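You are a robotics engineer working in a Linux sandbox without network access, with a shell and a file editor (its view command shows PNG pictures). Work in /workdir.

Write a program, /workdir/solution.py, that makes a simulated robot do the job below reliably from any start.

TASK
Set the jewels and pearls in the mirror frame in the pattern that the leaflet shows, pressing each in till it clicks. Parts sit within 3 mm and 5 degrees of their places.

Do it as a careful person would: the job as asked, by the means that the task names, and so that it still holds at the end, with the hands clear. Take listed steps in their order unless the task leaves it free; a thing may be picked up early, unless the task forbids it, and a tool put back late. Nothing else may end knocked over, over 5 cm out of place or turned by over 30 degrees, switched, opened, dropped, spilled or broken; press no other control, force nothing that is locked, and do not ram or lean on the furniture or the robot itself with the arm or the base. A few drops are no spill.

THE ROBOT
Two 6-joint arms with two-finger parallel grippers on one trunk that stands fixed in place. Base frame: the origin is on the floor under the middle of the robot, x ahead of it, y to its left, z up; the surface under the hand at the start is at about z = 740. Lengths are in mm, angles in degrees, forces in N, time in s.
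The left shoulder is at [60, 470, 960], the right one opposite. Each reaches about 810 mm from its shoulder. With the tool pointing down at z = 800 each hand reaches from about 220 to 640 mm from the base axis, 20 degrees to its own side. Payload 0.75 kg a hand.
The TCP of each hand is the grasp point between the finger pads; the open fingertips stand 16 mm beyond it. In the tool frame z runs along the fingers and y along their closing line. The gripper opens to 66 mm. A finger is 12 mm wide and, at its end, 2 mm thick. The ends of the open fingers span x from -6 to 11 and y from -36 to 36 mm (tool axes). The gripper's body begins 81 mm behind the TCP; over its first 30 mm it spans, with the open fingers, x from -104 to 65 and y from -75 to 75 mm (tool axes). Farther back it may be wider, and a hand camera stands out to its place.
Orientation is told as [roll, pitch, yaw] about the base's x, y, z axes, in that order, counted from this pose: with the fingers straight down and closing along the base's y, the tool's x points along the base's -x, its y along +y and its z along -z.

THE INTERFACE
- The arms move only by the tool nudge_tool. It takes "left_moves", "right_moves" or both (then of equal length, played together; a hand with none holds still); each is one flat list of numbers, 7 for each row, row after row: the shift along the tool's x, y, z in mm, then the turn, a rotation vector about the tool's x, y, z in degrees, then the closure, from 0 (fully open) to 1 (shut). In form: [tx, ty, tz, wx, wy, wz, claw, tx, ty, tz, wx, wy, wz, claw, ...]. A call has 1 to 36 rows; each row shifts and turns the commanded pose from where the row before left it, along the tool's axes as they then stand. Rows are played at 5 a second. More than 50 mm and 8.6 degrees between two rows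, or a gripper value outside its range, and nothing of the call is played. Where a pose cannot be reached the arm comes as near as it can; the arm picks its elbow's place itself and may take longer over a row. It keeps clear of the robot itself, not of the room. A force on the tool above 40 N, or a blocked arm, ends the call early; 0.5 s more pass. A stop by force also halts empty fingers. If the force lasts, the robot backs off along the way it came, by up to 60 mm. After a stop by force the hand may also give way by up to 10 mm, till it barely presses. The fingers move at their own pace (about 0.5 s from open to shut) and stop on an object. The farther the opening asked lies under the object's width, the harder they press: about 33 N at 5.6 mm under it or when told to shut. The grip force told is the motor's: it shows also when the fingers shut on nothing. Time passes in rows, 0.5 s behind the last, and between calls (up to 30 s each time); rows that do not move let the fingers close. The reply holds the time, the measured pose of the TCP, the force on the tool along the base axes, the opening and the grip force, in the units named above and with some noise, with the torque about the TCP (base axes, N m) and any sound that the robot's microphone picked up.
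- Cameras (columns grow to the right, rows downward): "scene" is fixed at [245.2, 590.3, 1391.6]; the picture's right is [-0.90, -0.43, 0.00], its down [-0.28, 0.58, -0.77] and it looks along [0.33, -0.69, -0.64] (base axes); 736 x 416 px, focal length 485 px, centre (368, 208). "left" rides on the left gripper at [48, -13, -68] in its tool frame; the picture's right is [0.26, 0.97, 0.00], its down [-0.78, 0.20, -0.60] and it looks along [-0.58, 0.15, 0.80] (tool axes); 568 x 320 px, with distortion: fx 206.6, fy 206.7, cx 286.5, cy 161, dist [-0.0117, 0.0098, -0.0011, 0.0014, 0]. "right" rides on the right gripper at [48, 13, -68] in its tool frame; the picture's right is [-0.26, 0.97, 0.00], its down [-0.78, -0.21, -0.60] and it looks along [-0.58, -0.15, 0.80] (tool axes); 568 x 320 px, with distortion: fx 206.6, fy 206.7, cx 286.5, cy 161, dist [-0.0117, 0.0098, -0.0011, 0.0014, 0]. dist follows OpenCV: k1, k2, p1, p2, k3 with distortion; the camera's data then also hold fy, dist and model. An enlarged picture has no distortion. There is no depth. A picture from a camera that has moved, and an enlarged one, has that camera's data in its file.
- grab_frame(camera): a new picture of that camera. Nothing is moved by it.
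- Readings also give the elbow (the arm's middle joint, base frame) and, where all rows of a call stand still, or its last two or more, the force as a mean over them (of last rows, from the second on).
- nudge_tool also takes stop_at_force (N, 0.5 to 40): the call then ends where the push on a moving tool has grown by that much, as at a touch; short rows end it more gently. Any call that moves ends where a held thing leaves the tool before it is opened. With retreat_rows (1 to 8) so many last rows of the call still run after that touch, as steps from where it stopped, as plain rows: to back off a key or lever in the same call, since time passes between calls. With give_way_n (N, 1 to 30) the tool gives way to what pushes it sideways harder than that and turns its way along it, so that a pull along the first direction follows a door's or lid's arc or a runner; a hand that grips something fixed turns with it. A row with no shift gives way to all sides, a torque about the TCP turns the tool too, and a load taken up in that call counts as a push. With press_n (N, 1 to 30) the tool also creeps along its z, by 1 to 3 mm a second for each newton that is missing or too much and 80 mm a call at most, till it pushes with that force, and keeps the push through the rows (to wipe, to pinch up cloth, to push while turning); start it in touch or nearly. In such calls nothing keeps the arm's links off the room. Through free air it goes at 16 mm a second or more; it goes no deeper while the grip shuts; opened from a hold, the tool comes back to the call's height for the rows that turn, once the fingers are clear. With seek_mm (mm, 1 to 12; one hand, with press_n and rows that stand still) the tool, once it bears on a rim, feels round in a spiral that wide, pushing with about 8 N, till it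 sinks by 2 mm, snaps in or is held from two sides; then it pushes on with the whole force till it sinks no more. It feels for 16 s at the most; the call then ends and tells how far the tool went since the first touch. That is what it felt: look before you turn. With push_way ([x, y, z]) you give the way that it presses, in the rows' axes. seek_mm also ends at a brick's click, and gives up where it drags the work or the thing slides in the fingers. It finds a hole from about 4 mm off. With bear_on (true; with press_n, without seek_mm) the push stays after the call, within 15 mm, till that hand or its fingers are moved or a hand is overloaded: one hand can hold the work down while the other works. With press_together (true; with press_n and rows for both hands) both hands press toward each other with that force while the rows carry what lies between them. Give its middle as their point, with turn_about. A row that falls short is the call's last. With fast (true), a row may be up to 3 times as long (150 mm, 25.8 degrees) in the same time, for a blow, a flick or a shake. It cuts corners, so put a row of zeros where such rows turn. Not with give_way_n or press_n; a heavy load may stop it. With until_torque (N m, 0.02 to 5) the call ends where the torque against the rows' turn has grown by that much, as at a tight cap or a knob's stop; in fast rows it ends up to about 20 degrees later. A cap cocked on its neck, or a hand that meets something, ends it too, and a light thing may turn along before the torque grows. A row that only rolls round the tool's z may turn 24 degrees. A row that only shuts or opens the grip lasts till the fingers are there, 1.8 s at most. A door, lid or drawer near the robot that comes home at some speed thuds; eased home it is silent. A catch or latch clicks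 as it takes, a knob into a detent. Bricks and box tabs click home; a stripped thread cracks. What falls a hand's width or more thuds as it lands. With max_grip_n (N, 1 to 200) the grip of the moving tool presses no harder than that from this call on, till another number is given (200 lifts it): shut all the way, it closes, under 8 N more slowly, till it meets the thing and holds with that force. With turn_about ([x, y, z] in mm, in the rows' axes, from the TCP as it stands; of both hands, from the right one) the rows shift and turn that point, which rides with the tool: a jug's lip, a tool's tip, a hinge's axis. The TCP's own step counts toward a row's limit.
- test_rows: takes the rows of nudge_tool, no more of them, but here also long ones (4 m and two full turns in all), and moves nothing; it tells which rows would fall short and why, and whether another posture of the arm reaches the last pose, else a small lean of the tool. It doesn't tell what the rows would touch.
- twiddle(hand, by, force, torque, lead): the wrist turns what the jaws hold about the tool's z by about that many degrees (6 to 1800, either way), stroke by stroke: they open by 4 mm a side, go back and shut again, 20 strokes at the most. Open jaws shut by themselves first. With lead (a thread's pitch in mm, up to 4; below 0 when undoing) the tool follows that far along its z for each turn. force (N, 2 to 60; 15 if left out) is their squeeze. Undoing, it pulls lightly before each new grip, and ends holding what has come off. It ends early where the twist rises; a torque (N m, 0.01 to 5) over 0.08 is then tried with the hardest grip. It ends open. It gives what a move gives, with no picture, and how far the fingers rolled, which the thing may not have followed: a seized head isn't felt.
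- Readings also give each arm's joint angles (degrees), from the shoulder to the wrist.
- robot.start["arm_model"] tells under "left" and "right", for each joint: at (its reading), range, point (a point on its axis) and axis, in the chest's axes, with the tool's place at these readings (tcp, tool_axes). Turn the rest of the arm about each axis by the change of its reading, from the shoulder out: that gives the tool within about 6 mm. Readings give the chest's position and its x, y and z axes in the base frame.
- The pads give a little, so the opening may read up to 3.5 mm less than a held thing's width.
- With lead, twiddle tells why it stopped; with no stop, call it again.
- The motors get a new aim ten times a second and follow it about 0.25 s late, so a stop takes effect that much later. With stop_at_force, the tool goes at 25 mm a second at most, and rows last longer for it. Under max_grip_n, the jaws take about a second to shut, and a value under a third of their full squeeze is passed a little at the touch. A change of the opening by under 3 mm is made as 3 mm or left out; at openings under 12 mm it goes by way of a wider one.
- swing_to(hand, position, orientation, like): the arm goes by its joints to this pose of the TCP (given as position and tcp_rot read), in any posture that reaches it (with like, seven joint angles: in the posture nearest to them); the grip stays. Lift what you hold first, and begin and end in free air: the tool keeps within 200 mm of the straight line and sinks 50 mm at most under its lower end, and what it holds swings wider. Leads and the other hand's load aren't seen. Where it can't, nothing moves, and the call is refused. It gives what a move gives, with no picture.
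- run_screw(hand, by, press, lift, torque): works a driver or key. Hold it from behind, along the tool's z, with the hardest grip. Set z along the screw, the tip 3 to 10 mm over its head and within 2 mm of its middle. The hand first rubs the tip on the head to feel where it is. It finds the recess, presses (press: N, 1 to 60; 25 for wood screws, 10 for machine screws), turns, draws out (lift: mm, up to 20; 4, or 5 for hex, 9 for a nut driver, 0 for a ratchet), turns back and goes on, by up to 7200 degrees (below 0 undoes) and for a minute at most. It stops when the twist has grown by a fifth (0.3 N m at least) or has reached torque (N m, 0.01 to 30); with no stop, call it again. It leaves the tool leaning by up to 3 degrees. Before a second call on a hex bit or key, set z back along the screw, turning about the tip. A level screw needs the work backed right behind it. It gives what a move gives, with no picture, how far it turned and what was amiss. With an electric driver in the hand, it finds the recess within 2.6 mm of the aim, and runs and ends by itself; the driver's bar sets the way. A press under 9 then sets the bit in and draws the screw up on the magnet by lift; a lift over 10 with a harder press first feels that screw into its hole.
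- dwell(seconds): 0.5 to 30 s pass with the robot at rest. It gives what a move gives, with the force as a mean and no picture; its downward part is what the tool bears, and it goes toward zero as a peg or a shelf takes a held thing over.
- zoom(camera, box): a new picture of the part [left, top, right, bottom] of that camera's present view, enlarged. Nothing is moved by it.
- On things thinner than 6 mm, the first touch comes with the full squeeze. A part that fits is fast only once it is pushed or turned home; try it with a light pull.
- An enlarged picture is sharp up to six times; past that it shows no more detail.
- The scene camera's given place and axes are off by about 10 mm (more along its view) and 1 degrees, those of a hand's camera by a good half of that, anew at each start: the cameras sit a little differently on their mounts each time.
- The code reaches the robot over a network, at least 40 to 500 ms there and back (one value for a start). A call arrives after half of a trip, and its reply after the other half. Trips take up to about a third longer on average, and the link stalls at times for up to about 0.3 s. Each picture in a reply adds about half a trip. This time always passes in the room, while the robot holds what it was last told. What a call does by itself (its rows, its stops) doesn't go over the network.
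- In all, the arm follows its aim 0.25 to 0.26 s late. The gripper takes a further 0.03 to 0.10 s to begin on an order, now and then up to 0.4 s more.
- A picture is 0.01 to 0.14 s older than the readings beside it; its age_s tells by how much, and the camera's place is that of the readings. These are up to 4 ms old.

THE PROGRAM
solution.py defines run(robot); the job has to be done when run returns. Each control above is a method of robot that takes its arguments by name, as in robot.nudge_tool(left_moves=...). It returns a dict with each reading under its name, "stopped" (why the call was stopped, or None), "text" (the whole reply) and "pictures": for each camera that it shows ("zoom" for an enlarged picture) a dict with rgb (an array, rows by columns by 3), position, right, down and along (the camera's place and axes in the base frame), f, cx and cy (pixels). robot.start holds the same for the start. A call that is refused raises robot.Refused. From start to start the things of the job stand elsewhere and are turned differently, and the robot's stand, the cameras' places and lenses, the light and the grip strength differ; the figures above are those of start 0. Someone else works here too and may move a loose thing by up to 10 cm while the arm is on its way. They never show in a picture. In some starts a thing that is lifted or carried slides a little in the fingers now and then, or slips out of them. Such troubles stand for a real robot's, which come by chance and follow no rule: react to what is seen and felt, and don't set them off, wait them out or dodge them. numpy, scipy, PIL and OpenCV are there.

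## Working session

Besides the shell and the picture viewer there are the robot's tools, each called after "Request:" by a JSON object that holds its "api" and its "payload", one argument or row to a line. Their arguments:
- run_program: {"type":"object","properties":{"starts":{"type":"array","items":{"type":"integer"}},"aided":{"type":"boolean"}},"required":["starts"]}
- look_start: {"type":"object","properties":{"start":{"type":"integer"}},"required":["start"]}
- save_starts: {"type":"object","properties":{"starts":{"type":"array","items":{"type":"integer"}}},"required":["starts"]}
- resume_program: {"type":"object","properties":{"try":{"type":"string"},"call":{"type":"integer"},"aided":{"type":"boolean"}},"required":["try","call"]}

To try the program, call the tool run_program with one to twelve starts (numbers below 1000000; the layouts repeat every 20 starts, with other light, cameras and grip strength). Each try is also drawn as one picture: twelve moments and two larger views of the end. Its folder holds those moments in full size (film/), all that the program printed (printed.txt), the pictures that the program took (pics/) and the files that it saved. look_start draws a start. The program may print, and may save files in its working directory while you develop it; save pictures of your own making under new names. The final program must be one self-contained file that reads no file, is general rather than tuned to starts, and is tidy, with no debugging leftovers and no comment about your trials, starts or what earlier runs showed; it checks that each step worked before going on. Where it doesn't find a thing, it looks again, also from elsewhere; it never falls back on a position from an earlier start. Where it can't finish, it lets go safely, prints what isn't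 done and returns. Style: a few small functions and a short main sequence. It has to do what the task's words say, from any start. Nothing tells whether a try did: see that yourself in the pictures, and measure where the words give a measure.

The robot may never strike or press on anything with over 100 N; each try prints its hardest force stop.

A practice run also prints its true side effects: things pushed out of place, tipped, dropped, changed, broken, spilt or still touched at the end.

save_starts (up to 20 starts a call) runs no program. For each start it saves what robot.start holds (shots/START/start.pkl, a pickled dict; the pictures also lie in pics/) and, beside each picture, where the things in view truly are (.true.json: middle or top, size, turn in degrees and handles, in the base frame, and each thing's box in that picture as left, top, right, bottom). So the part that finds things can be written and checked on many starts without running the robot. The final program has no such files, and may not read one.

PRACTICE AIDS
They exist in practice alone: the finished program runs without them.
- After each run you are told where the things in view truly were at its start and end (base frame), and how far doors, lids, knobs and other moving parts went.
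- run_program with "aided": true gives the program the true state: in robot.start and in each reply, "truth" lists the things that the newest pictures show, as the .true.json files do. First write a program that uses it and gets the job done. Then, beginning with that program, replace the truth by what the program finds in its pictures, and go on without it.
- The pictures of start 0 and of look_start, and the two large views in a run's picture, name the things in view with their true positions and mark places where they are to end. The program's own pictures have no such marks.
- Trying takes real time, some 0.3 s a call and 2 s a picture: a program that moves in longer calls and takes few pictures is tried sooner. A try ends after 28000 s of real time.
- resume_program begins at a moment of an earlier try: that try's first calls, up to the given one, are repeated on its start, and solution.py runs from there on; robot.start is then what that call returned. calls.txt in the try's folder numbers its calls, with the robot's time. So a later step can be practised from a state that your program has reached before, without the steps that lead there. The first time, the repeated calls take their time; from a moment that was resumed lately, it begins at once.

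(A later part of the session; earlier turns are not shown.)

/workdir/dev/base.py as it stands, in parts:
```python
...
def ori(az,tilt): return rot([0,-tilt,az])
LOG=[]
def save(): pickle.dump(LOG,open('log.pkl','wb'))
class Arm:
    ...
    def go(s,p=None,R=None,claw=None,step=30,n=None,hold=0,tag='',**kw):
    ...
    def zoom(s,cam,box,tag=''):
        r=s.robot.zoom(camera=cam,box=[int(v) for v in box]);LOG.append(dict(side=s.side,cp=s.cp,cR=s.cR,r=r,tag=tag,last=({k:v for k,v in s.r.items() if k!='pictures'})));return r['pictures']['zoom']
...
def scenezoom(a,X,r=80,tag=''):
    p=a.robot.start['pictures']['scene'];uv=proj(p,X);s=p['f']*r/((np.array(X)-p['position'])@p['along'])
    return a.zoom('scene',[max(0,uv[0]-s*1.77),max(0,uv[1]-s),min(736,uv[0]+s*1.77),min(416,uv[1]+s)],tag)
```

```bash
cd /workdir; d=$(ls -d runs/* | tail -1); echo $d; cat $d/printed.txt | cut -c1-420; ls $d $d/pics | head -30
```

```text
runs/004_start0
0 0 (555, -90, 790) right hand would fall short: row 9, 10 (row 9: joint 2 at its end (1 is at the shoulder); short by 9.0 mm and 0.0 degrees; no clear posture reaches the last pose from here; it does with the tool turned by [21.0, -21.0, 0.0] degrees about the base axes)
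38 30 (635, -10, 790) right hand would fall short: row 11, 12, 13 (row 11: joint 2 at its end (1 is at the shoulder); short by 11.0 mm and 1.0 degrees; no clear posture reaches the last pose from here)
38 40 (635, -10, 790) right hand would fall short: row 13 (row 13: joint 2 at its end (1 is at the shoulder); short by 20.0 mm and 3.0 degrees; no clear posture reaches the last pose from here; it does with the tool turned by [18.0, -24.0, 0.0] degrees about the base axes)
38 45 (635, -10, 790) every row is in reach
38 50 (635, -10, 790) every row is in reach
1  l t=2.9 cmd [330. 330. 950.] err [ 1.5 -0.8 -1.8] rerr [-0.2  0.5  0.3] F [ 7.6 -4.5 -0.1] w 66.0  [] rt 2.0
time: 2.9
left_position: [331.5, 329.2, 948.2]
left_tcp_rot: [-0.4, 0.3, -29.7]
left_force: [7.6, -4.5, -0.1]
left_moment: [0.02, 0.12, 0.0]
left_grip_width: 66.0
left_gripper_force: 0.0
left_joint angles: [27.2, -5.5, 0.0, 118.3, 0.4, 67.6, -2.7]
left_elbow: [86.8, 456.1, 1263.8]
right_position: [338.4, -92.2, 987.9]
right_tcp_rot: [-0.8, 0.8, 0.2]
right_force: [-1.6, -2.1, -1.4]
right_moment: [0.14, -0.14, 0.0]
right_grip_width: 66.0
right_gripper_force: 0.1
right_joint angles: [53.5, 23.5, 0.0, 71.1, 0.2, 86.5, 53.3]
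right_elbow: [164.2, -330.0, 1210.9]
left joints allow a turn about the tool's z of: [170.0, -170.0]
chest position: [-0.1, -0.0, 959.9]
chest axes: [[1.0, 0.0, 0.0], [0.0, 1.0, 0.0], [0.0, 0.0, 1.0]]
2  r t=5.0 cmd [ 480. -200.  880.] err [-2.6 -2.5  1.7] rerr [ 0.2  0.5 -0.3] F [-9.  -4.6  0.2] w 66.0  [] rt 2.2
3  r t=5.9 cmd [ 480. -200.  880.] err [-2.1 -2.1  1.8] rerr [ 0.3  0.3 -0.3] F [-6.4 -3.9  1.3] w 66.0  [] rt 0.7
4  r t=7.6 cmd [520. -90. 840.] err [2.6 0.  7.8] rerr [ 0.4 -0.2  0. ] F [1.8 1.  2.2] w 66.0  [] rt 2.2
6  r t=9.5 cmd [520. -90. 840.] err [1.9 0.2 5.4] rerr [ 0.6 -0.2 -0.1] F [3.1 2.4 3. ] w 0.0  [] rt 1.7
8  r t=11.3 cmd [520. -90. 840.] err [ 2.  -0.3  4.9] rerr [ 0.4 -0.2  0. ] F [ 0.  -0.3  0.4] w 29.9  [] rt 1.5
9  r t=12.2 cmd [522. -90. 840.] err [-0.2 -0.5  3.2] rerr [ 0.3 -0.1  0. ] F [-5.4 -5.5  1.6] w 29.9  [] rt 1.5
10  r t=13.1 cmd [524. -90. 840.] err [-1.9 -0.2  2. ] rerr [ 0.3 -0.   0.1] F [-9.  -6.8  1.6] w 29.9  [] rt 0.9
11  r t=13.9 cmd [526. -90. 840.] err [-2.2  1.   1. ] rerr [ 0.3 -0.   0.1] F [-9.6 -7.2  0.8] w 29.9  [] rt 1.0
12  r t=14.8 cmd [528. -90. 840.] err [-2.9  0.9  0.9] rerr [ 0.3 -0.   0.1] F [-9.4 -7.8  1.2] w 29.9  [] rt 1.0
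13  r t=15.7 cmd [526. -90. 840.] err [-0.5  1.   0.8] rerr [ 0.3 -0.   0.1] F [-4.4 -2.9  1.8] w 29.9  [] rt 0.8
14  r t=16.6 cmd [524. -90. 840.] err [1.6 1.  0.8] rerr [ 0.3 -0.   0. ] F [4.1 2.9 1.8] w 29.9  [] rt 0.9
15  r t=17.5 cmd [522. -90. 840.] err [ 1.7 -0.3 -1.8] rerr [ 0.1  0.2 -0.1] F [6.1 5.  0.2] w 29.9  [] rt 1.4
16  r t=18.4 cmd [520. -90. 840.] err [ 0.9  0.6 -3.9] rerr [ 0.   0.3 -0.1] F [ 6.4  5.  -0.6] w 29.9  [] rt 0.9
17  r t=19.3 cmd [518. -90. 840.] err [ 1.1 -0.8 -6.9] rerr [-0.3  0.6 -0.1] F [ 7.9  6.6 -1.6] w 29.9  [] rt 0.9
18  r t=20.1 cmd [518. -88. 840.] err [ 0.3 -2.  -7.1] rerr [-0.2  0.6 -0.1] F [ 0.  -1.  -1.3] w 29.9  [] rt 0.9
19  r t=21.0 cmd [518. -86. 840.] err [-1.1 -2.4 -6.4] rerr [-0.2  0.8 -0.2] F [-5.2 -4.5 -1.2] w 29.9  [] rt 0.9
20  r t=21.9 cmd [518. -84. 840.] err [-1.9 -2.5 -5.4] rerr [-0.1  0.7 -0.2] F [-4.6 -5.3 -1.9] w 29.9  [] rt 0.8
21  r t=22.8 cmd [518. -82. 840.] err [-0.9 -2.3 -2.8] rerr [ 0.1  0.5 -0.2] F [-5.9 -6.  -0.4] w 29.9  [] rt 1.4
22  r t=23.7 cmd [518. -84. 840.] err [-0.5  0.5 -1.7] rerr [ 0.1  0.4 -0.1] F [ 0.1 -0.8  0.5] w 29.9  [] rt 0.9
23  r t=24.6 cmd [518. -86. 840.] err [ 0.   1.8 -1.8] rerr [0.1 0.3 0. ] F [ 6.1  6.2 -0.6] w 29.9  [] rt 0.9
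24  r t=25.5 cmd [518. -88. 840.] err [-1.2  2.8 -4. ] rerr [-0.1  0.5  0. ] F [ 7.2  7.5 -0.8] w 29.9  [] rt 0.8
25  r t=26.4 cmd [518. -90. 840.] err [-1.2  2.2 -5.8] rerr [-0.2  0.6 -0.1] F [ 7.9  7.5 -1.8] w 29.9  [] rt 0.9
26  r t=27.3 cmd [518. -92. 840.] err [-1.4  2.  -8. ] rerr [-0.3  0.8  0. ] F [ 8.   8.  -3.6] w 29.9  [] rt 0.9
27  r t=28.2 cmd [518. -92. 842.] err [ -1.5   1.7 -10.1] rerr [-0.3  0.8  0. ] F [ 9.4  7.  -4.8] w 29.9  [] rt 1.3
28  r t=29.1 cmd [518. -92. 844.] err [ -1.7   1.7 -10.7] rerr [-0.3  0.8  0. ] F [ 8.7  7.6 -5.2] w 29.9  [] rt 0.8
29  r t=30.0 cmd [518. -92. 846.] err [ -2.    1.6 -11.7] rerr [-0.4  0.9  0. ] F [ 8.   6.5 -4.7] w 29.9  [] rt 0.9
30  r t=31.0 cmd [518. -92. 848.] err [ -2.2   1.4 -11.3] rerr [-0.3  0.8  0. ] F [ 9.2  6.2 -5.2] w 29.9  [] rt 0.9
31  r t=31.9 cmd [518. -92. 846.] err [-2.3  1.4 -9.2] rerr [-0.3  0.8  0. ] F [ 5.2  4.3 -3.1] w 29.9  [] rt 0.8
32  r t=32.8 cmd [518. -92. 844.] err [-2.3  1.3 -7. ] rerr [-0.3  0.8  0. ] F [ 5.4  4.2 -2.3] w 29.9  [] rt 0.9
33  r t=33.7 cmd [518. -92. 842.] err [-1.8  1.6 -4.5] rerr [-0.2  0.6  0. ] F [ 4.4  3.2 -0.8] w 29.9  [] rt 1.4
34  r t=34.6 cmd [518. -92. 840.] err [-1.3  2.  -2.1] rerr [-0.1  0.5  0. ] F [1.6 2.2 0.5] w 29.9  [] rt 0.9
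35  r t=35.5 cmd [518. -92. 838.] err [0.  2.2 0.2] rerr [0.1 0.2 0. ] F [4.2 3.  0.8] w 29.9  [] rt 0.8
36  r t=36.5 cmd [555. -60. 810.] err [-2.8 -0.6  2.4] rerr [0.2 0.2 0.1] F [-10.1  -8.2   1.3] w 29.9  [] rt 1.2
runs/004_start0:
calls.txt
film
film.png
log.pkl
pics
printed.txt
solution.py

runs/004_start0/pics:
000_left.json
000_left.png
000_right.json
000_right.png
000_scene.json
000_scene.png
011_zoom.json
011_zoom.png
013_zoom.json
013_zoom.png
048_zoom.json
048_zoom.png
049_zoom.json
049_zoom.png
```

```bash
cd /workdir; cat > dev/mont.py <<'E'
import sys,numpy as np,cv2
# usage: mont.py out cols width files...
out,cols,w=sys.argv[1],int(sys.argv[2]),int(sys.argv[3]);ims=[]
for f in sys.argv[4:]:
    im=cv2.imread(f);h=int(round(w*320/568));im=cv2.resize(im,(w,h),interpolation=cv2.INTER_AREA if im.shape[1]>w else cv2.INTER_CUBIC)
    cv2.putText(im,f.split('/')[-1][:-4],(4,14),0,.5,(0,255,0),1);ims.append(im)
while len(ims)%cols:ims.append(ims[0]*0)
cv2.imwrite(out,np.vstack([np.hstack(ims[i:i+cols]) for i in range(0,len(ims),cols)]))
E
python3 dev/mont.py tmp/a.png 2 736 runs/004_start0/pics/*zoom.png; cat runs/004_start0/pics/048_zoom.json
```

```text
{"position": [487.1, -97.8, 848.2], "right": [-0.4534, 0.8815, 0.1317], "down": [0.4201, 0.0811, 0.9039], "along": [0.7861, 0.4651, -0.4071], "f": 205.4, "cx": 285.6, "cy": 160.1, "age_s": 0.042}
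```

View /workdir/tmp/a.png

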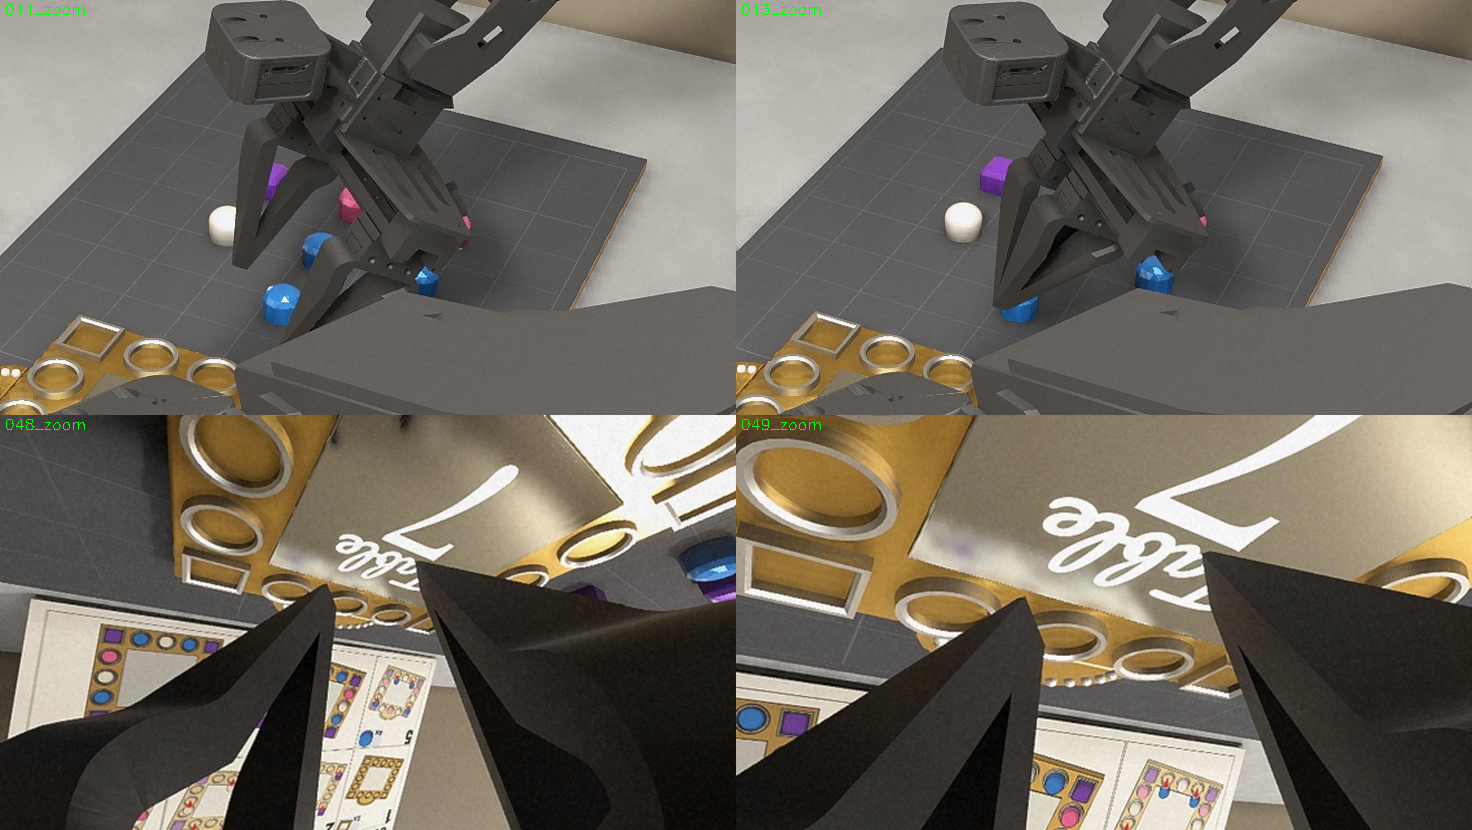

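```bash
cd /workdir; cat > dev/ut.py <<'E'
import numpy as np,cv2,json,glob,pickle
from scipy.spatial.transform import Rotation as Rot
np.set_printoptions(precision=2,suppress=True,linewidth=200)
def load(f):
    p=json.load(open(f[:-4]+'.json'));p={k:(np.array(v) if isinstance(v,list) else v) for k,v in p.items()};p['rgb']=cv2.imread(f)[...,::-1].copy();return p
def proj(p,X):
    d=np.asarray(X,float)-p['position']
    return np.stack([p['cx']+p['f']*(d@p['right'])/(d@p['along']),p['cy']+p['f']*(d@p['down'])/(d@p['along'])],-1)
def rectify(p,c,half,z,s):
    n=int(2*half*s);v,u=np.mgrid[:n,:n]
    X=np.stack([c[0]+half-v/s,c[1]+half-u/s,np.full(u.shape,z)],-1);m=proj(p,X).astype(np.float32)
    return cv2.remap(p['rgb'],m[...,0],m[...,1],cv2.INTER_CUBIC)
def show(f,im): cv2.imwrite(f,np.ascontiguousarray(im[...,::-1]))
E
cat > dev/e2.py <<'E'
def run(robot):
    L=Arm(robot,'left');R=Arm(robot,'right')
    L.go([250,430,950],ori(-30,0))
    R.go([250,-430,950],ori(30,0))
    for X,r in [((570,-10,760),120),((555,-10,760),60),((495,50,760),40),((615,-70,760),40),((550,215,758),80),((550,-235,758),80),((740,-10,850),180),((730,-110,810),60),((730,0,810),60),((560,0,750),300)]:
        scenezoom(R,X,r)
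    R.go([480,-90,900],ori(35,0))
    R.zoom('right',[0,0,568,320])
    R.zoom('right',[142,0,426,160])
    R.go([480,-90,820],ori(35,0))
    R.zoom('right',[0,0,568,320])
    R.zoom('right',[142,0,426,160])
    R.zoom('right',[240,30,335,83])
    save()
E
sed -i 's/^LOG=\[\]/LOG=[];OUT=open("out.txt","w")\ndef print(*a): OUT.write(" ".join(str(x) for x in a)+"\\n");OUT.flush()/' dev/base.py; cat dev/base.py dev/e2.py > solution.py
```

```text
(no output)
```

Request:
{"api": "run_program", "payload": {
  "starts": [3,0]
}}

```text
start 3: the program ran to its end; ended at 13 s after 19 calls; force stops 0; side effects: none; picture: runs/005_start3/film.png
truly, at the start (base frame, mm): square purple jewel middle [485.0, 215.0, 758.0], turned -90.0 degrees; dome pearl middle [615.0, -235.0, 759.0], turned -90.0 degrees; round pink jewel middle [485.0, 275.0, 758.0], turned -90.0 degrees; dome pearl middle [615.0, 275.0, 759.0], turned -90.0 degrees; square purple jewel middle [550.0, 155.0, 758.0], turned -90.0 degrees; round blue jewel middle [550.0, -175.0, 758.0], turned -90.0 degrees; round blue jewel middle [485.0, 155.0, 758.0], turned -90.0 degrees; dome pearl middle [550.0, 275.0, 759.0], turned -90.0 degrees; dome pearl middle [550.0, 215.0, 759.0], turned -90.0 degrees; round pink jewel middle [550.0, -295.0, 758.0], turned -90.0 degrees; round pink jewel middle [485.0, -295.0, 758.0], turned -90.0 degrees; square purple jewel middle [615.0, -295.0, 758.0], turned -90.0 degrees; round blue jewel middle [550.0, -235.0, 758.0], turned -90.0 degrees; dome pearl middle [615.0, 155.0, 759.0], turned -90.0 degrees; round blue jewel middle [485.0, -235.0, 758.0], turned -90.0 degrees; square purple jewel middle [615.0, 215.0, 758.0], turned -90.0 degrees
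truly, at the end (base frame, mm): square purple jewel middle [485.0, 215.0, 758.0], turned -90.0 degrees; dome pearl middle [615.0, -235.0, 759.0], turned -90.0 degrees; round pink jewel middle [485.0, 275.0, 758.0], turned -90.0 degrees; dome pearl middle [615.0, 275.0, 759.0], turned -90.0 degrees; square purple jewel middle [550.0, 155.0, 758.0], turned -90.0 degrees; round blue jewel middle [550.0, -175.0, 758.0], turned -90.0 degrees; round blue jewel middle [485.0, 155.0, 758.0], turned -90.0 degrees; dome pearl middle [550.0, 275.0, 759.0], turned -90.0 degrees; dome pearl middle [550.0, 215.0, 759.0], turned -90.0 degrees; round pink jewel middle [550.0, -295.0, 758.0], turned -90.0 degrees; round pink jewel middle [485.0, -295.0, 758.0], turned -90.0 degrees; square purple jewel middle [615.0, -295.0, 758.0], turned -90.0 degrees; round blue jewel middle [550.0, -235.0, 758.0], turned -90.0 degrees; dome pearl middle [615.0, 155.0, 759.0], turned -90.0 degrees; round blue jewel middle [485.0, -235.0, 758.0], turned -90.0 degrees; square purple jewel middle [615.0, 215.0, 758.0], turned -90.0 degrees

start 0: the program ran to its end; ended at 15 s after 19 calls; force stops 0; side effects: none; picture: runs/005_start0/film.png
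truly, at the start (base frame, mm): square purple jewel middle [485.0, 215.0, 758.0], turned -90.0 degrees; dome pearl middle [615.0, -235.0, 759.0], turned -90.0 degrees; round pink jewel middle [485.0, 275.0, 758.0], turned -90.0 degrees; dome pearl middle [615.0, 275.0, 759.0], turned -90.0 degrees; square purple jewel middle [550.0, 155.0, 758.0], turned -90.0 degrees; round blue jewel middle [550.0, -175.0, 758.0], turned -90.0 degrees; round blue jewel middle [485.0, 155.0, 758.0], turned -90.0 degrees; dome pearl middle [550.0, 275.0, 759.0], turned -90.0 degrees; dome pearl middle [550.0, 215.0, 759.0], turned -90.0 degrees; round pink jewel middle [550.0, -295.0, 758.0], turned -90.0 degrees; round pink jewel middle [485.0, -295.0, 758.0], turned -90.0 degrees; square purple jewel middle [615.0, -295.0, 758.0], turned -90.0 degrees; round blue jewel middle [550.0, -235.0, 758.0], turned -90.0 degrees; dome pearl middle [615.0, 155.0, 759.0], turned -90.0 degrees; round blue jewel middle [485.0, -235.0, 758.0], turned -90.0 degrees; square purple jewel middle [615.0, 215.0, 758.0], turned -90.0 degrees
truly, at the end (base frame, mm): square purple jewel middle [485.0, 215.0, 758.0], turned -90.0 degrees; dome pearl middle [615.0, -235.0, 759.0], turned -90.0 degrees; round pink jewel middle [485.0, 275.0, 758.0], turned -90.0 degrees; dome pearl middle [615.0, 275.0, 759.0], turned -90.0 degrees; square purple jewel middle [550.0, 155.0, 758.0], turned -90.0 degrees; round blue jewel middle [550.0, -175.0, 758.0], turned -90.0 degrees; round blue jewel middle [485.0, 155.0, 758.0], turned -90.0 degrees; dome pearl middle [550.0, 275.0, 759.0], turned -90.0 degrees; dome pearl middle [550.0, 215.0, 759.0], turned -90.0 degrees; round pink jewel middle [550.0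, -295.0, 758.0], turned -90.0 degrees; round pink jewel middle [485.0, -295.0, 758.0], turned -90.0 degrees; square purple jewel middle [615.0, -295.0, 758.0], turned -90.0 degrees; round blue jewel middle [550.0, -235.0, 758.0], turned -90.0 degrees; dome pearl middle [615.0, 155.0, 759.0], turned -90.0 degrees; round blue jewel middle [485.0, -235.0, 758.0], turned -90.0 degrees; square purple jewel middle [615.0, 215.0, 758.0], turned -90.0 degrees
```

```bash
cd /workdir; ls -d runs/*; python3 dev/mont.py tmp/a.png 3 560 runs/005_start3/pics/*zoom.png
```

```text
runs/002_start1
runs/003_start0
runs/003_start15
runs/004_start0
runs/005_start0
runs/005_start3
```

View /workdir/tmp/a.png

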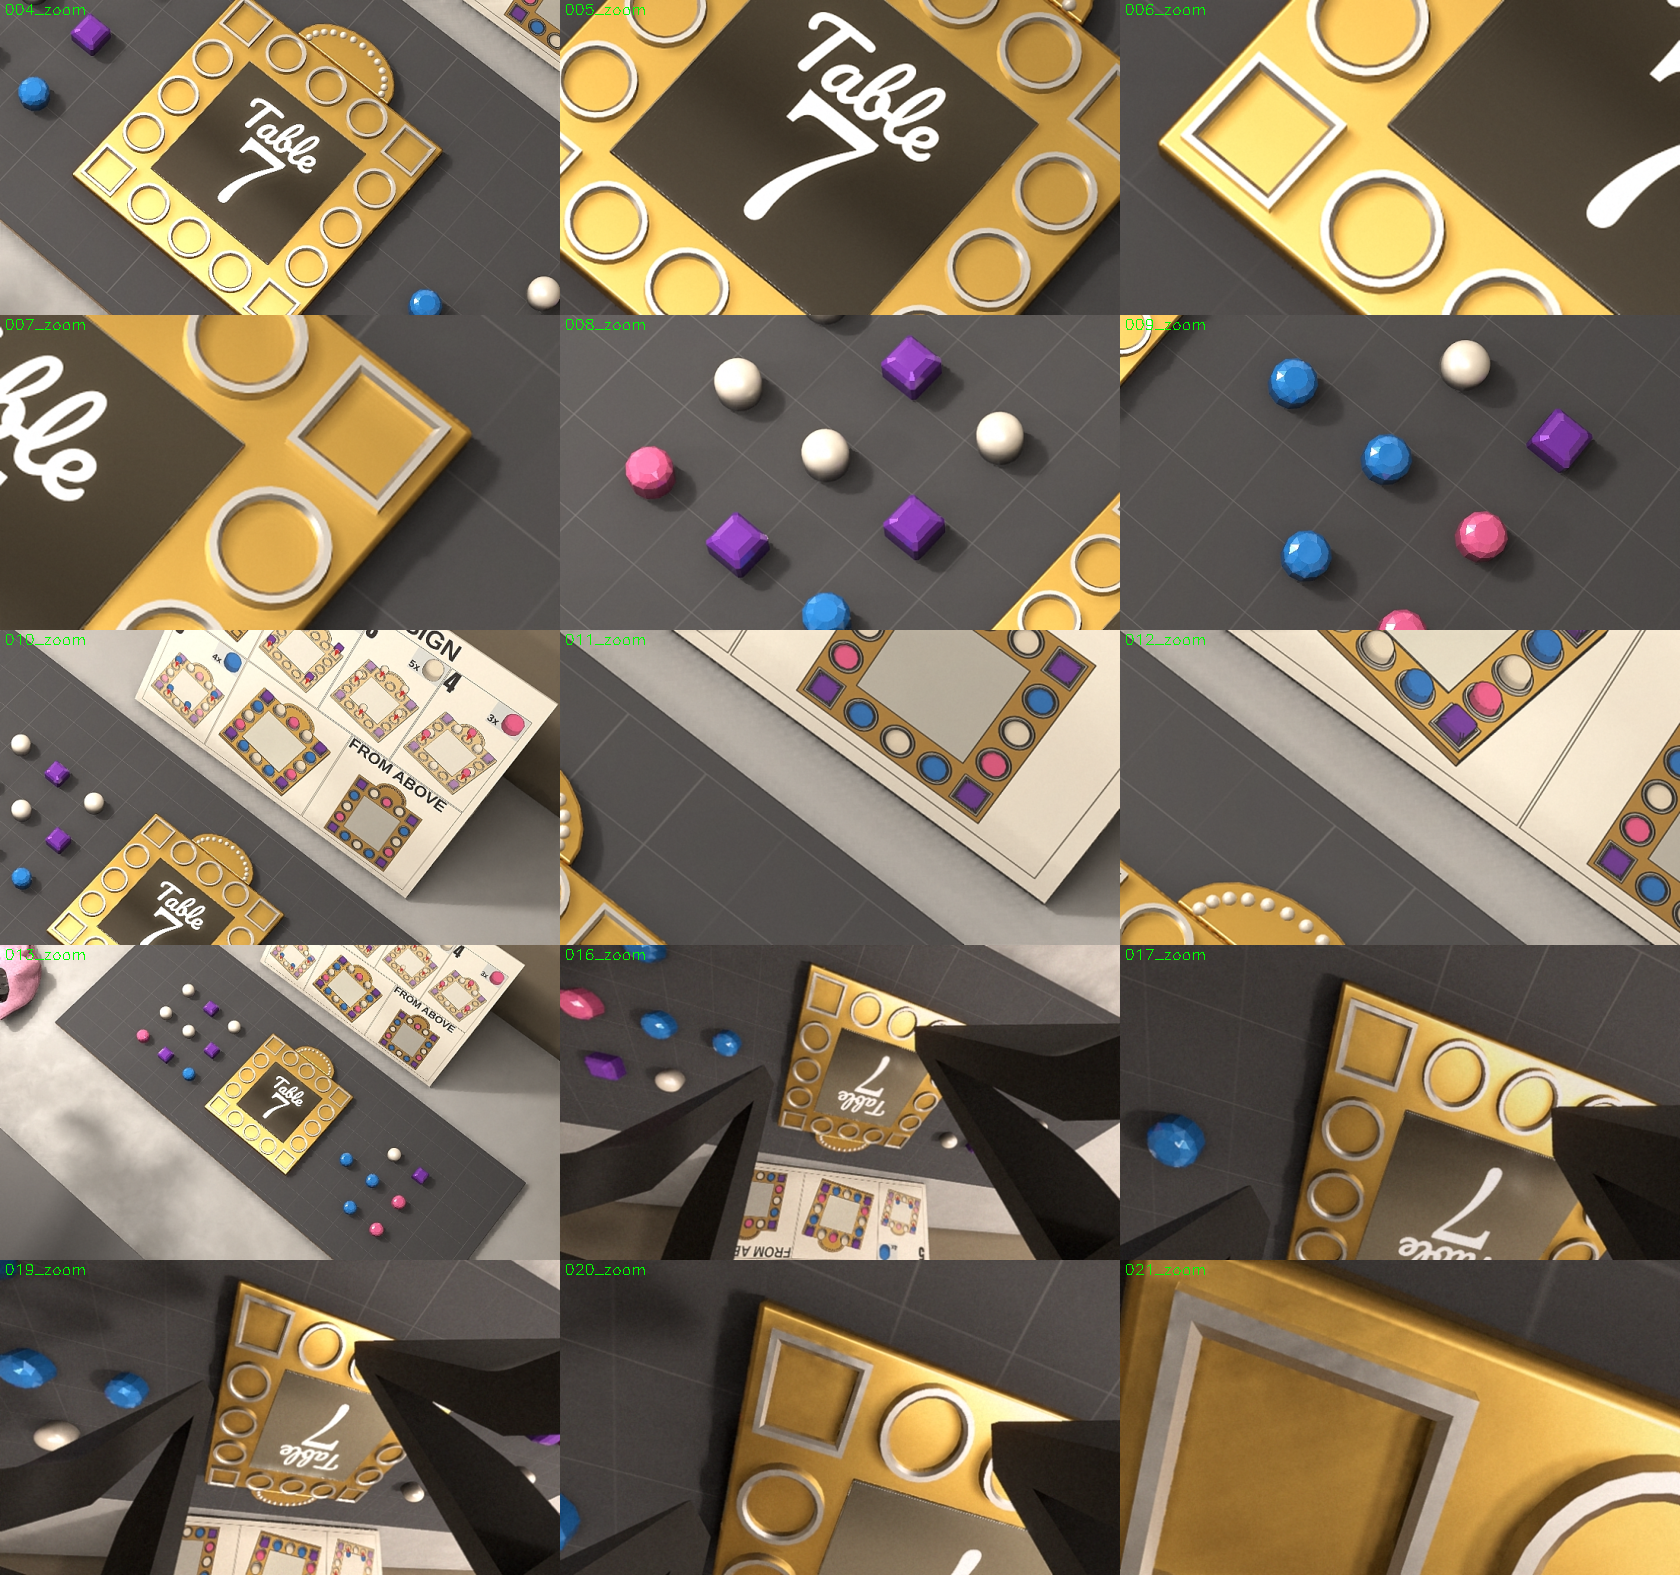

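```bash
cd /workdir; cat > dev/m1.py <<'E'
import sys;sys.path.insert(0,'dev')
from ut import *
from scipy.optimize import least_squares
# calibrate scene cam with jewel centroids + rectify
p=load('runs/005_start3/pics/004_zoom.png')
a=rectify(p,(565,-10),130,763,3.5)
p=load('runs/005_start3/pics/006_zoom.png')
b=rectify(p,(490,55),45.5,763,10)
show('tmp/a.png',np.hstack([a,b]))
p=load('runs/005_start3/pics/013_zoom.png')
show('tmp/b.png',rectify(p,(600,0),450,749,1.2)[300:860])
E
python3 dev/m1.py
```

```text
(no output)
```

View /workdir/tmp/a.png

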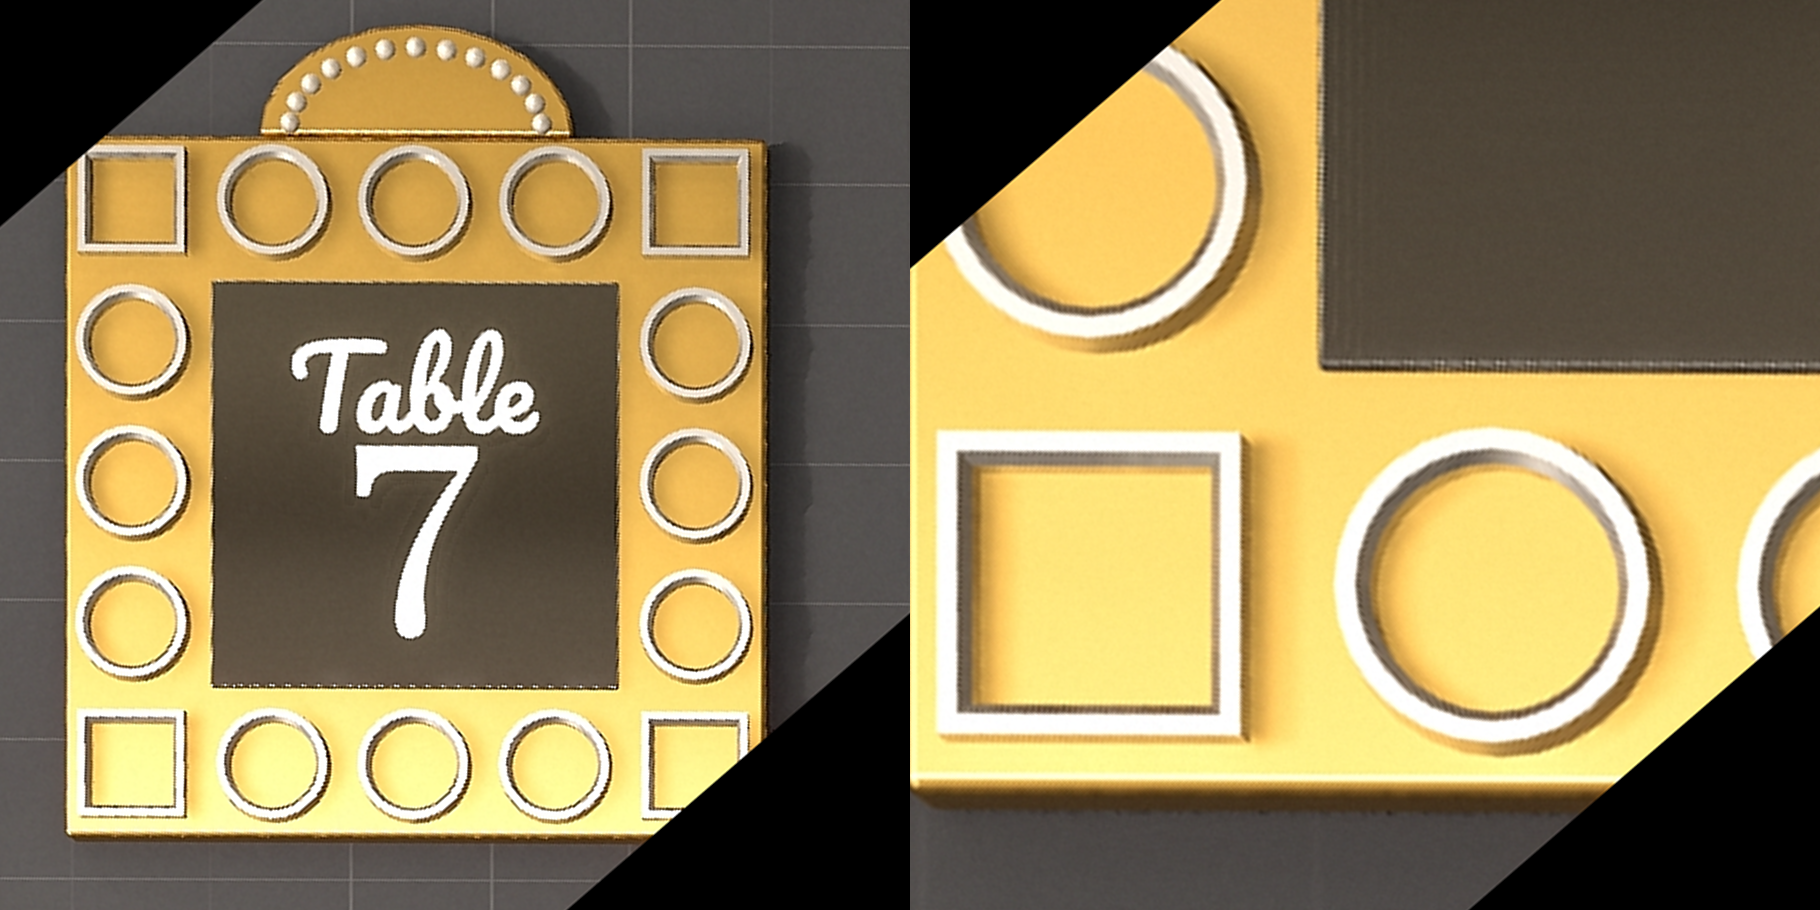

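View /workdir/tmp/b.png

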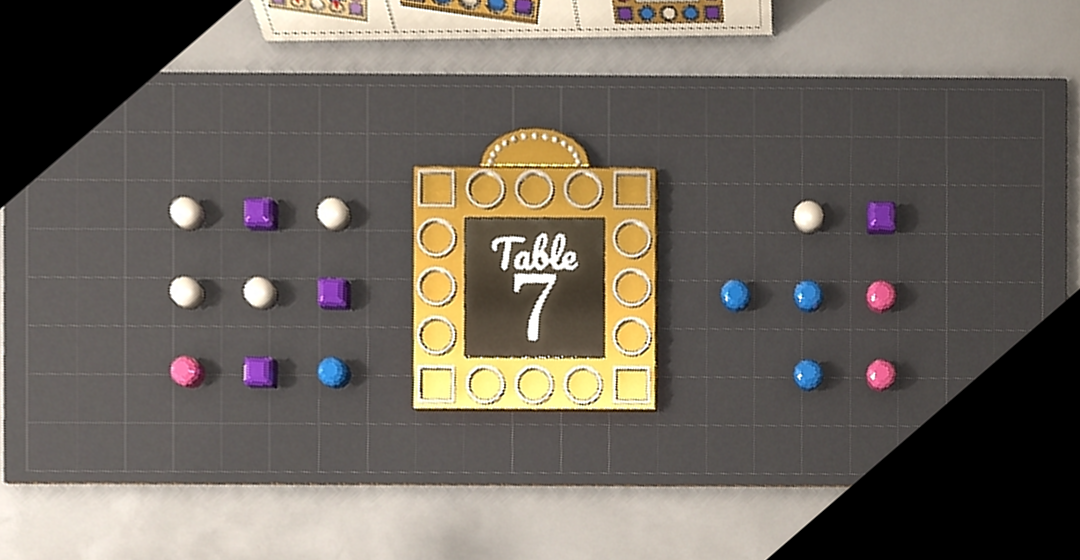

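```bash
cd /workdir
cat > dev/e3.py <<'E'
def run(robot):
    L=Arm(robot,'left');R=Arm(robot,'right')
    L.go([270,330,900],ori(-40,0))
    R.go([270,-330,900],ori(40,0))
    for a in (L,R):
        for c in (0,0.62,1):
            a.go(claw=c,hold=3)
            a.zoom(a.side,[130,40,450,220],'fing')
        a.zoom(a.side,[240,105,335,158],'fing')
    # look at the right fingers from the side with the left camera
    R.go([300,-10,880],ori(0,0),claw=0.62,hold=2)
    L.go([290,150,840],ori(-90,30),claw=0,hold=2)
    L.zoom('left',[0,0,568,320])
    c=L.zoom('left',[0,0,568,320]);uv=proj(c,R.p)
    L.zoom('left',[uv[0]-70,uv[1]-30,uv[0]+70,uv[1]+50])
    scenezoom(R,R.p,40)
    scenezoom(R,R.p+[0,0,40],110)
    save()
E
cat dev/base.py dev/e3.py > solution.py
```

```text
(no output)
```

Request:
{"api": "run_program", "payload": {
  "starts": [5]
}}

```text
start 5: the program ran to its end; ended at 27 s after 23 calls; force stops 0; side effects: none; picture: runs/006_start5/film.png
truly, at the start (base frame, mm): square purple jewel middle [485.0, 215.0, 758.0], turned -90.0 degrees; dome pearl middle [615.0, -235.0, 759.0], turned -90.0 degrees; round pink jewel middle [485.0, 275.0, 758.0], turned -90.0 degrees; dome pearl middle [615.0, 275.0, 759.0], turned -90.0 degrees; square purple jewel middle [550.0, 155.0, 758.0], turned -90.0 degrees; round blue jewel middle [550.0, -175.0, 758.0], turned -90.0 degrees; round blue jewel middle [485.0, 155.0, 758.0], turned -90.0 degrees; dome pearl middle [550.0, 275.0, 759.0], turned -90.0 degrees; dome pearl middle [550.0, 215.0, 759.0], turned -90.0 degrees; round pink jewel middle [550.0, -295.0, 758.0], turned -90.0 degrees; round pink jewel middle [485.0, -295.0, 758.0], turned -90.0 degrees; square purple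 jewel middle [615.0, -295.0, 758.0], turned -90.0 degrees; round blue jewel middle [550.0, -235.0, 758.0], turned -90.0 degrees; dome pearl middle [615.0, 155.0, 759.0], turned -90.0 degrees; round blue jewel middle [485.0, -235.0, 758.0], turned -90.0 degrees; square purple jewel middle [615.0, 215.0, 758.0], turned -90.0 degrees
truly, at the end (base frame, mm): square purple jewel middle [485.0, 215.0, 758.0], turned -90.0 degrees; dome pearl middle [615.0, -235.0, 759.0], turned -90.0 degrees; round pink jewel middle [485.0, 275.0, 758.0], turned -90.0 degrees; dome pearl middle [615.0, 275.0, 759.0], turned -90.0 degrees; square purple jewel middle [550.0, 155.0, 758.0], turned -90.0 degrees; round blue jewel middle [550.0, -175.0, 758.0], turned -90.0 degrees; round blue jewel middle [485.0, 155.0, 758.0], turned -90.0 degrees; dome pearl middle [550.0, 275.0, 759.0], turned -90.0 degrees; dome pearl middle [550.0, 215.0, 759.0], turned -90.0 degrees; round pink jewel middle [550.0, -295.0, 758.0], turned -90.0 degrees; round pink jewel middle [485.0, -295.0, 758.0], turned -90.0 degrees; square purple jewel middle [615.0, -295.0, 758.0], turned -90.0 degrees; round blue jewel middle [550.0, -235.0, 758.0], turned -90.0 degrees; dome pearl middle [615.0, 155.0, 759.0], turned -90.0 degrees; round blue jewel middle [485.0, -235.0, 758.0], turned -90.0 degrees; square purple jewel middle [615.0, 215.0, 758.0], turned -90.0 degrees
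```

```bash
cd /workdir; d=$(ls -d runs/* | tail -1); cat $d/out.txt; python3 dev/mont.py tmp/a.png 4 480 $d/pics/*zoom.png
```

```text
1  l t=2.1 cmd [270. 330. 900.] err [ 3.2 -1.   0.8] rerr [0.1 0.  0.2] F [ 6.9 -3.8 -0.5] w 66.0  [] rt 1.9
2  r t=4.8 cmd [ 270. -330.  900.] err [0.1 3.7 0.6] rerr [ 0.2  0.3 -0. ] F [ 5.3  4.1 -1.2] w 66.0  [] rt 2.1
3  l t=6.4 cmd [270. 330. 900.] err [ 1.6 -0.3 -0.1] rerr [0.1 0.  0.2] F [ 5.5 -2.9 -0.7] w 66.0  [] rt 1.4
5  l t=8.7 cmd [270. 330. 900.] err [ 1.5 -0.2 -0.1] rerr [0.1 0.  0.2] F [ 1.7 -1.8 -2.3] w 24.6  [] rt 1.6
7  l t=10.9 cmd [270. 330. 900.] err [ 1.5 -0.2  0.1] rerr [0.1 0.  0.2] F [ 2.1 -1.2 -3.2] w 0.0  [] rt 1.5
10  r t=13.2 cmd [ 270. -330.  900.] err [-0.8  3.3  0.3] rerr [ 0.2  0.2 -0. ] F [ 3.6  2.4 -0.4] w 66.0  [] rt 1.3
12  r t=15.7 cmd [ 270. -330.  900.] err [-0.3  2.5  0.1] rerr [0.5 0.4 0.2] F [ 5.1  2.5 -1.7] w 24.7  [] rt 1.3
14  r t=17.9 cmd [ 270. -330.  900.] err [-0.5  2.4  0. ] rerr [0.4 0.3 0.2] F [3.9 3.7 0.4] w 0.0  [] rt 1.2
17  r t=22.0 cmd [300. -10. 880.] err [-0.8 -0.6  1.4] rerr [-0.   0.2  0.2] F [ -4.9 -10.7  -0.7] w 25.0  [] rt 2.5
18  l t=25.0 cmd [290. 150. 840.] err [2.  1.5 1. ] rerr [ 0.1 -0.3  0.2] F [-5.2  4.4  2. ] w 66.0  [] rt 2.1
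```

View /workdir/tmp/a.png

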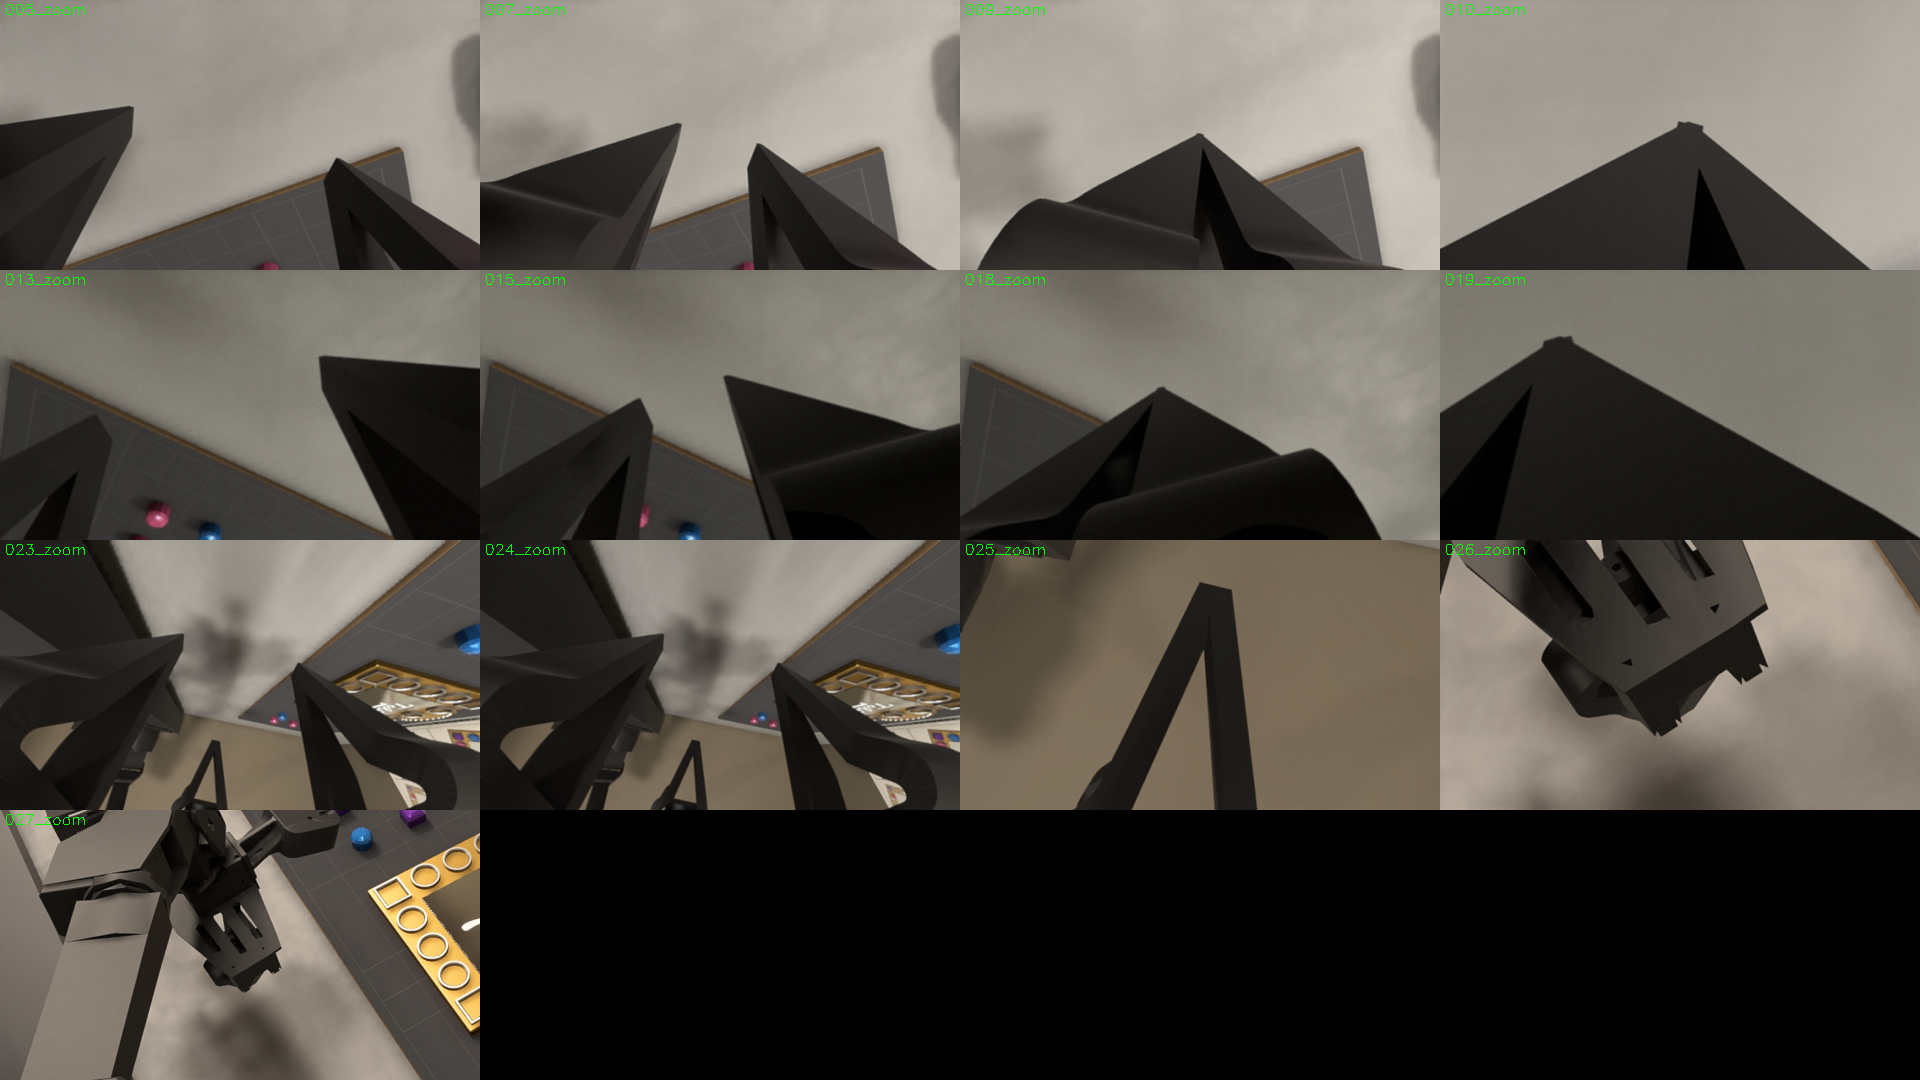

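```bash
cd /workdir; cat > dev/m2.py <<'E'
import sys;sys.path.insert(0,'dev')
from ut import *
R0=np.diag([-1.,1,-1])
def rot(rpy): return Rot.from_euler('xyz',rpy,degrees=True).as_matrix()@R0
log=pickle.load(open('runs/006_start5/log.pkl','rb'))
rows=[]
for e in log:
    if e['tag']!='fing':continue
    p=e['r']['pictures']['zoom'];s=e['side'];R=rot(e['last'][s+'_tcp_rot']);P=np.array(e['last'][s+'_position'])
    c=R.T@(p['position']-P);A=R.T@np.array([p['right'],p['down'],p['along']]).T
    if e['last'][s+'_grip_width']>60:print(s,c,np.array2string(A.T,precision=4))
    sc=10;v,u=np.mgrid[:300,:900];X=np.stack([15-v/sc,(u-450)/sc,np.full(u.shape,16.)],-1)
    m=proj(p,X@R.T+P).astype(np.float32)
    if e['last'][s+'_grip_width']>10:
        im=cv2.remap(p['rgb'],m[...,0],m[...,1],cv2.INTER_CUBIC);rows.append(im)
show('tmp/a.png',np.hstack([np.vstack(rows[:2]),np.vstack(rows[2:])]))
p=load('runs/006_start5/pics/025_zoom.png');e=log[-3]
R=rot(e['last']['right_tcp_rot']);P=np.array(e['last']['right_position'])
v,u=np.mgrid[:600,:600];X=np.stack([(u-300)/8,np.full(u.shape,13.),v/8-45],-1);m=proj(p,X@R.T+P).astype(np.float32)
show('tmp/b.png',cv2.remap(p['rgb'],m[...,0],m[...,1],cv2.INTER_CUBIC))
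E
python3 dev/m2.py
```

```text
left [ 48.5  -11.95 -67.44] [[ 0.2561  0.9667  0.0005]
 [-0.7758  0.2058 -0.5965]
 [-0.5767  0.1524  0.8027]]
right [ 47.75  13.93 -68.33] [[-0.2558  0.9667  0.0017]
 [-0.7767 -0.2046 -0.5958]
 [-0.5757 -0.1537  0.8031]]
```

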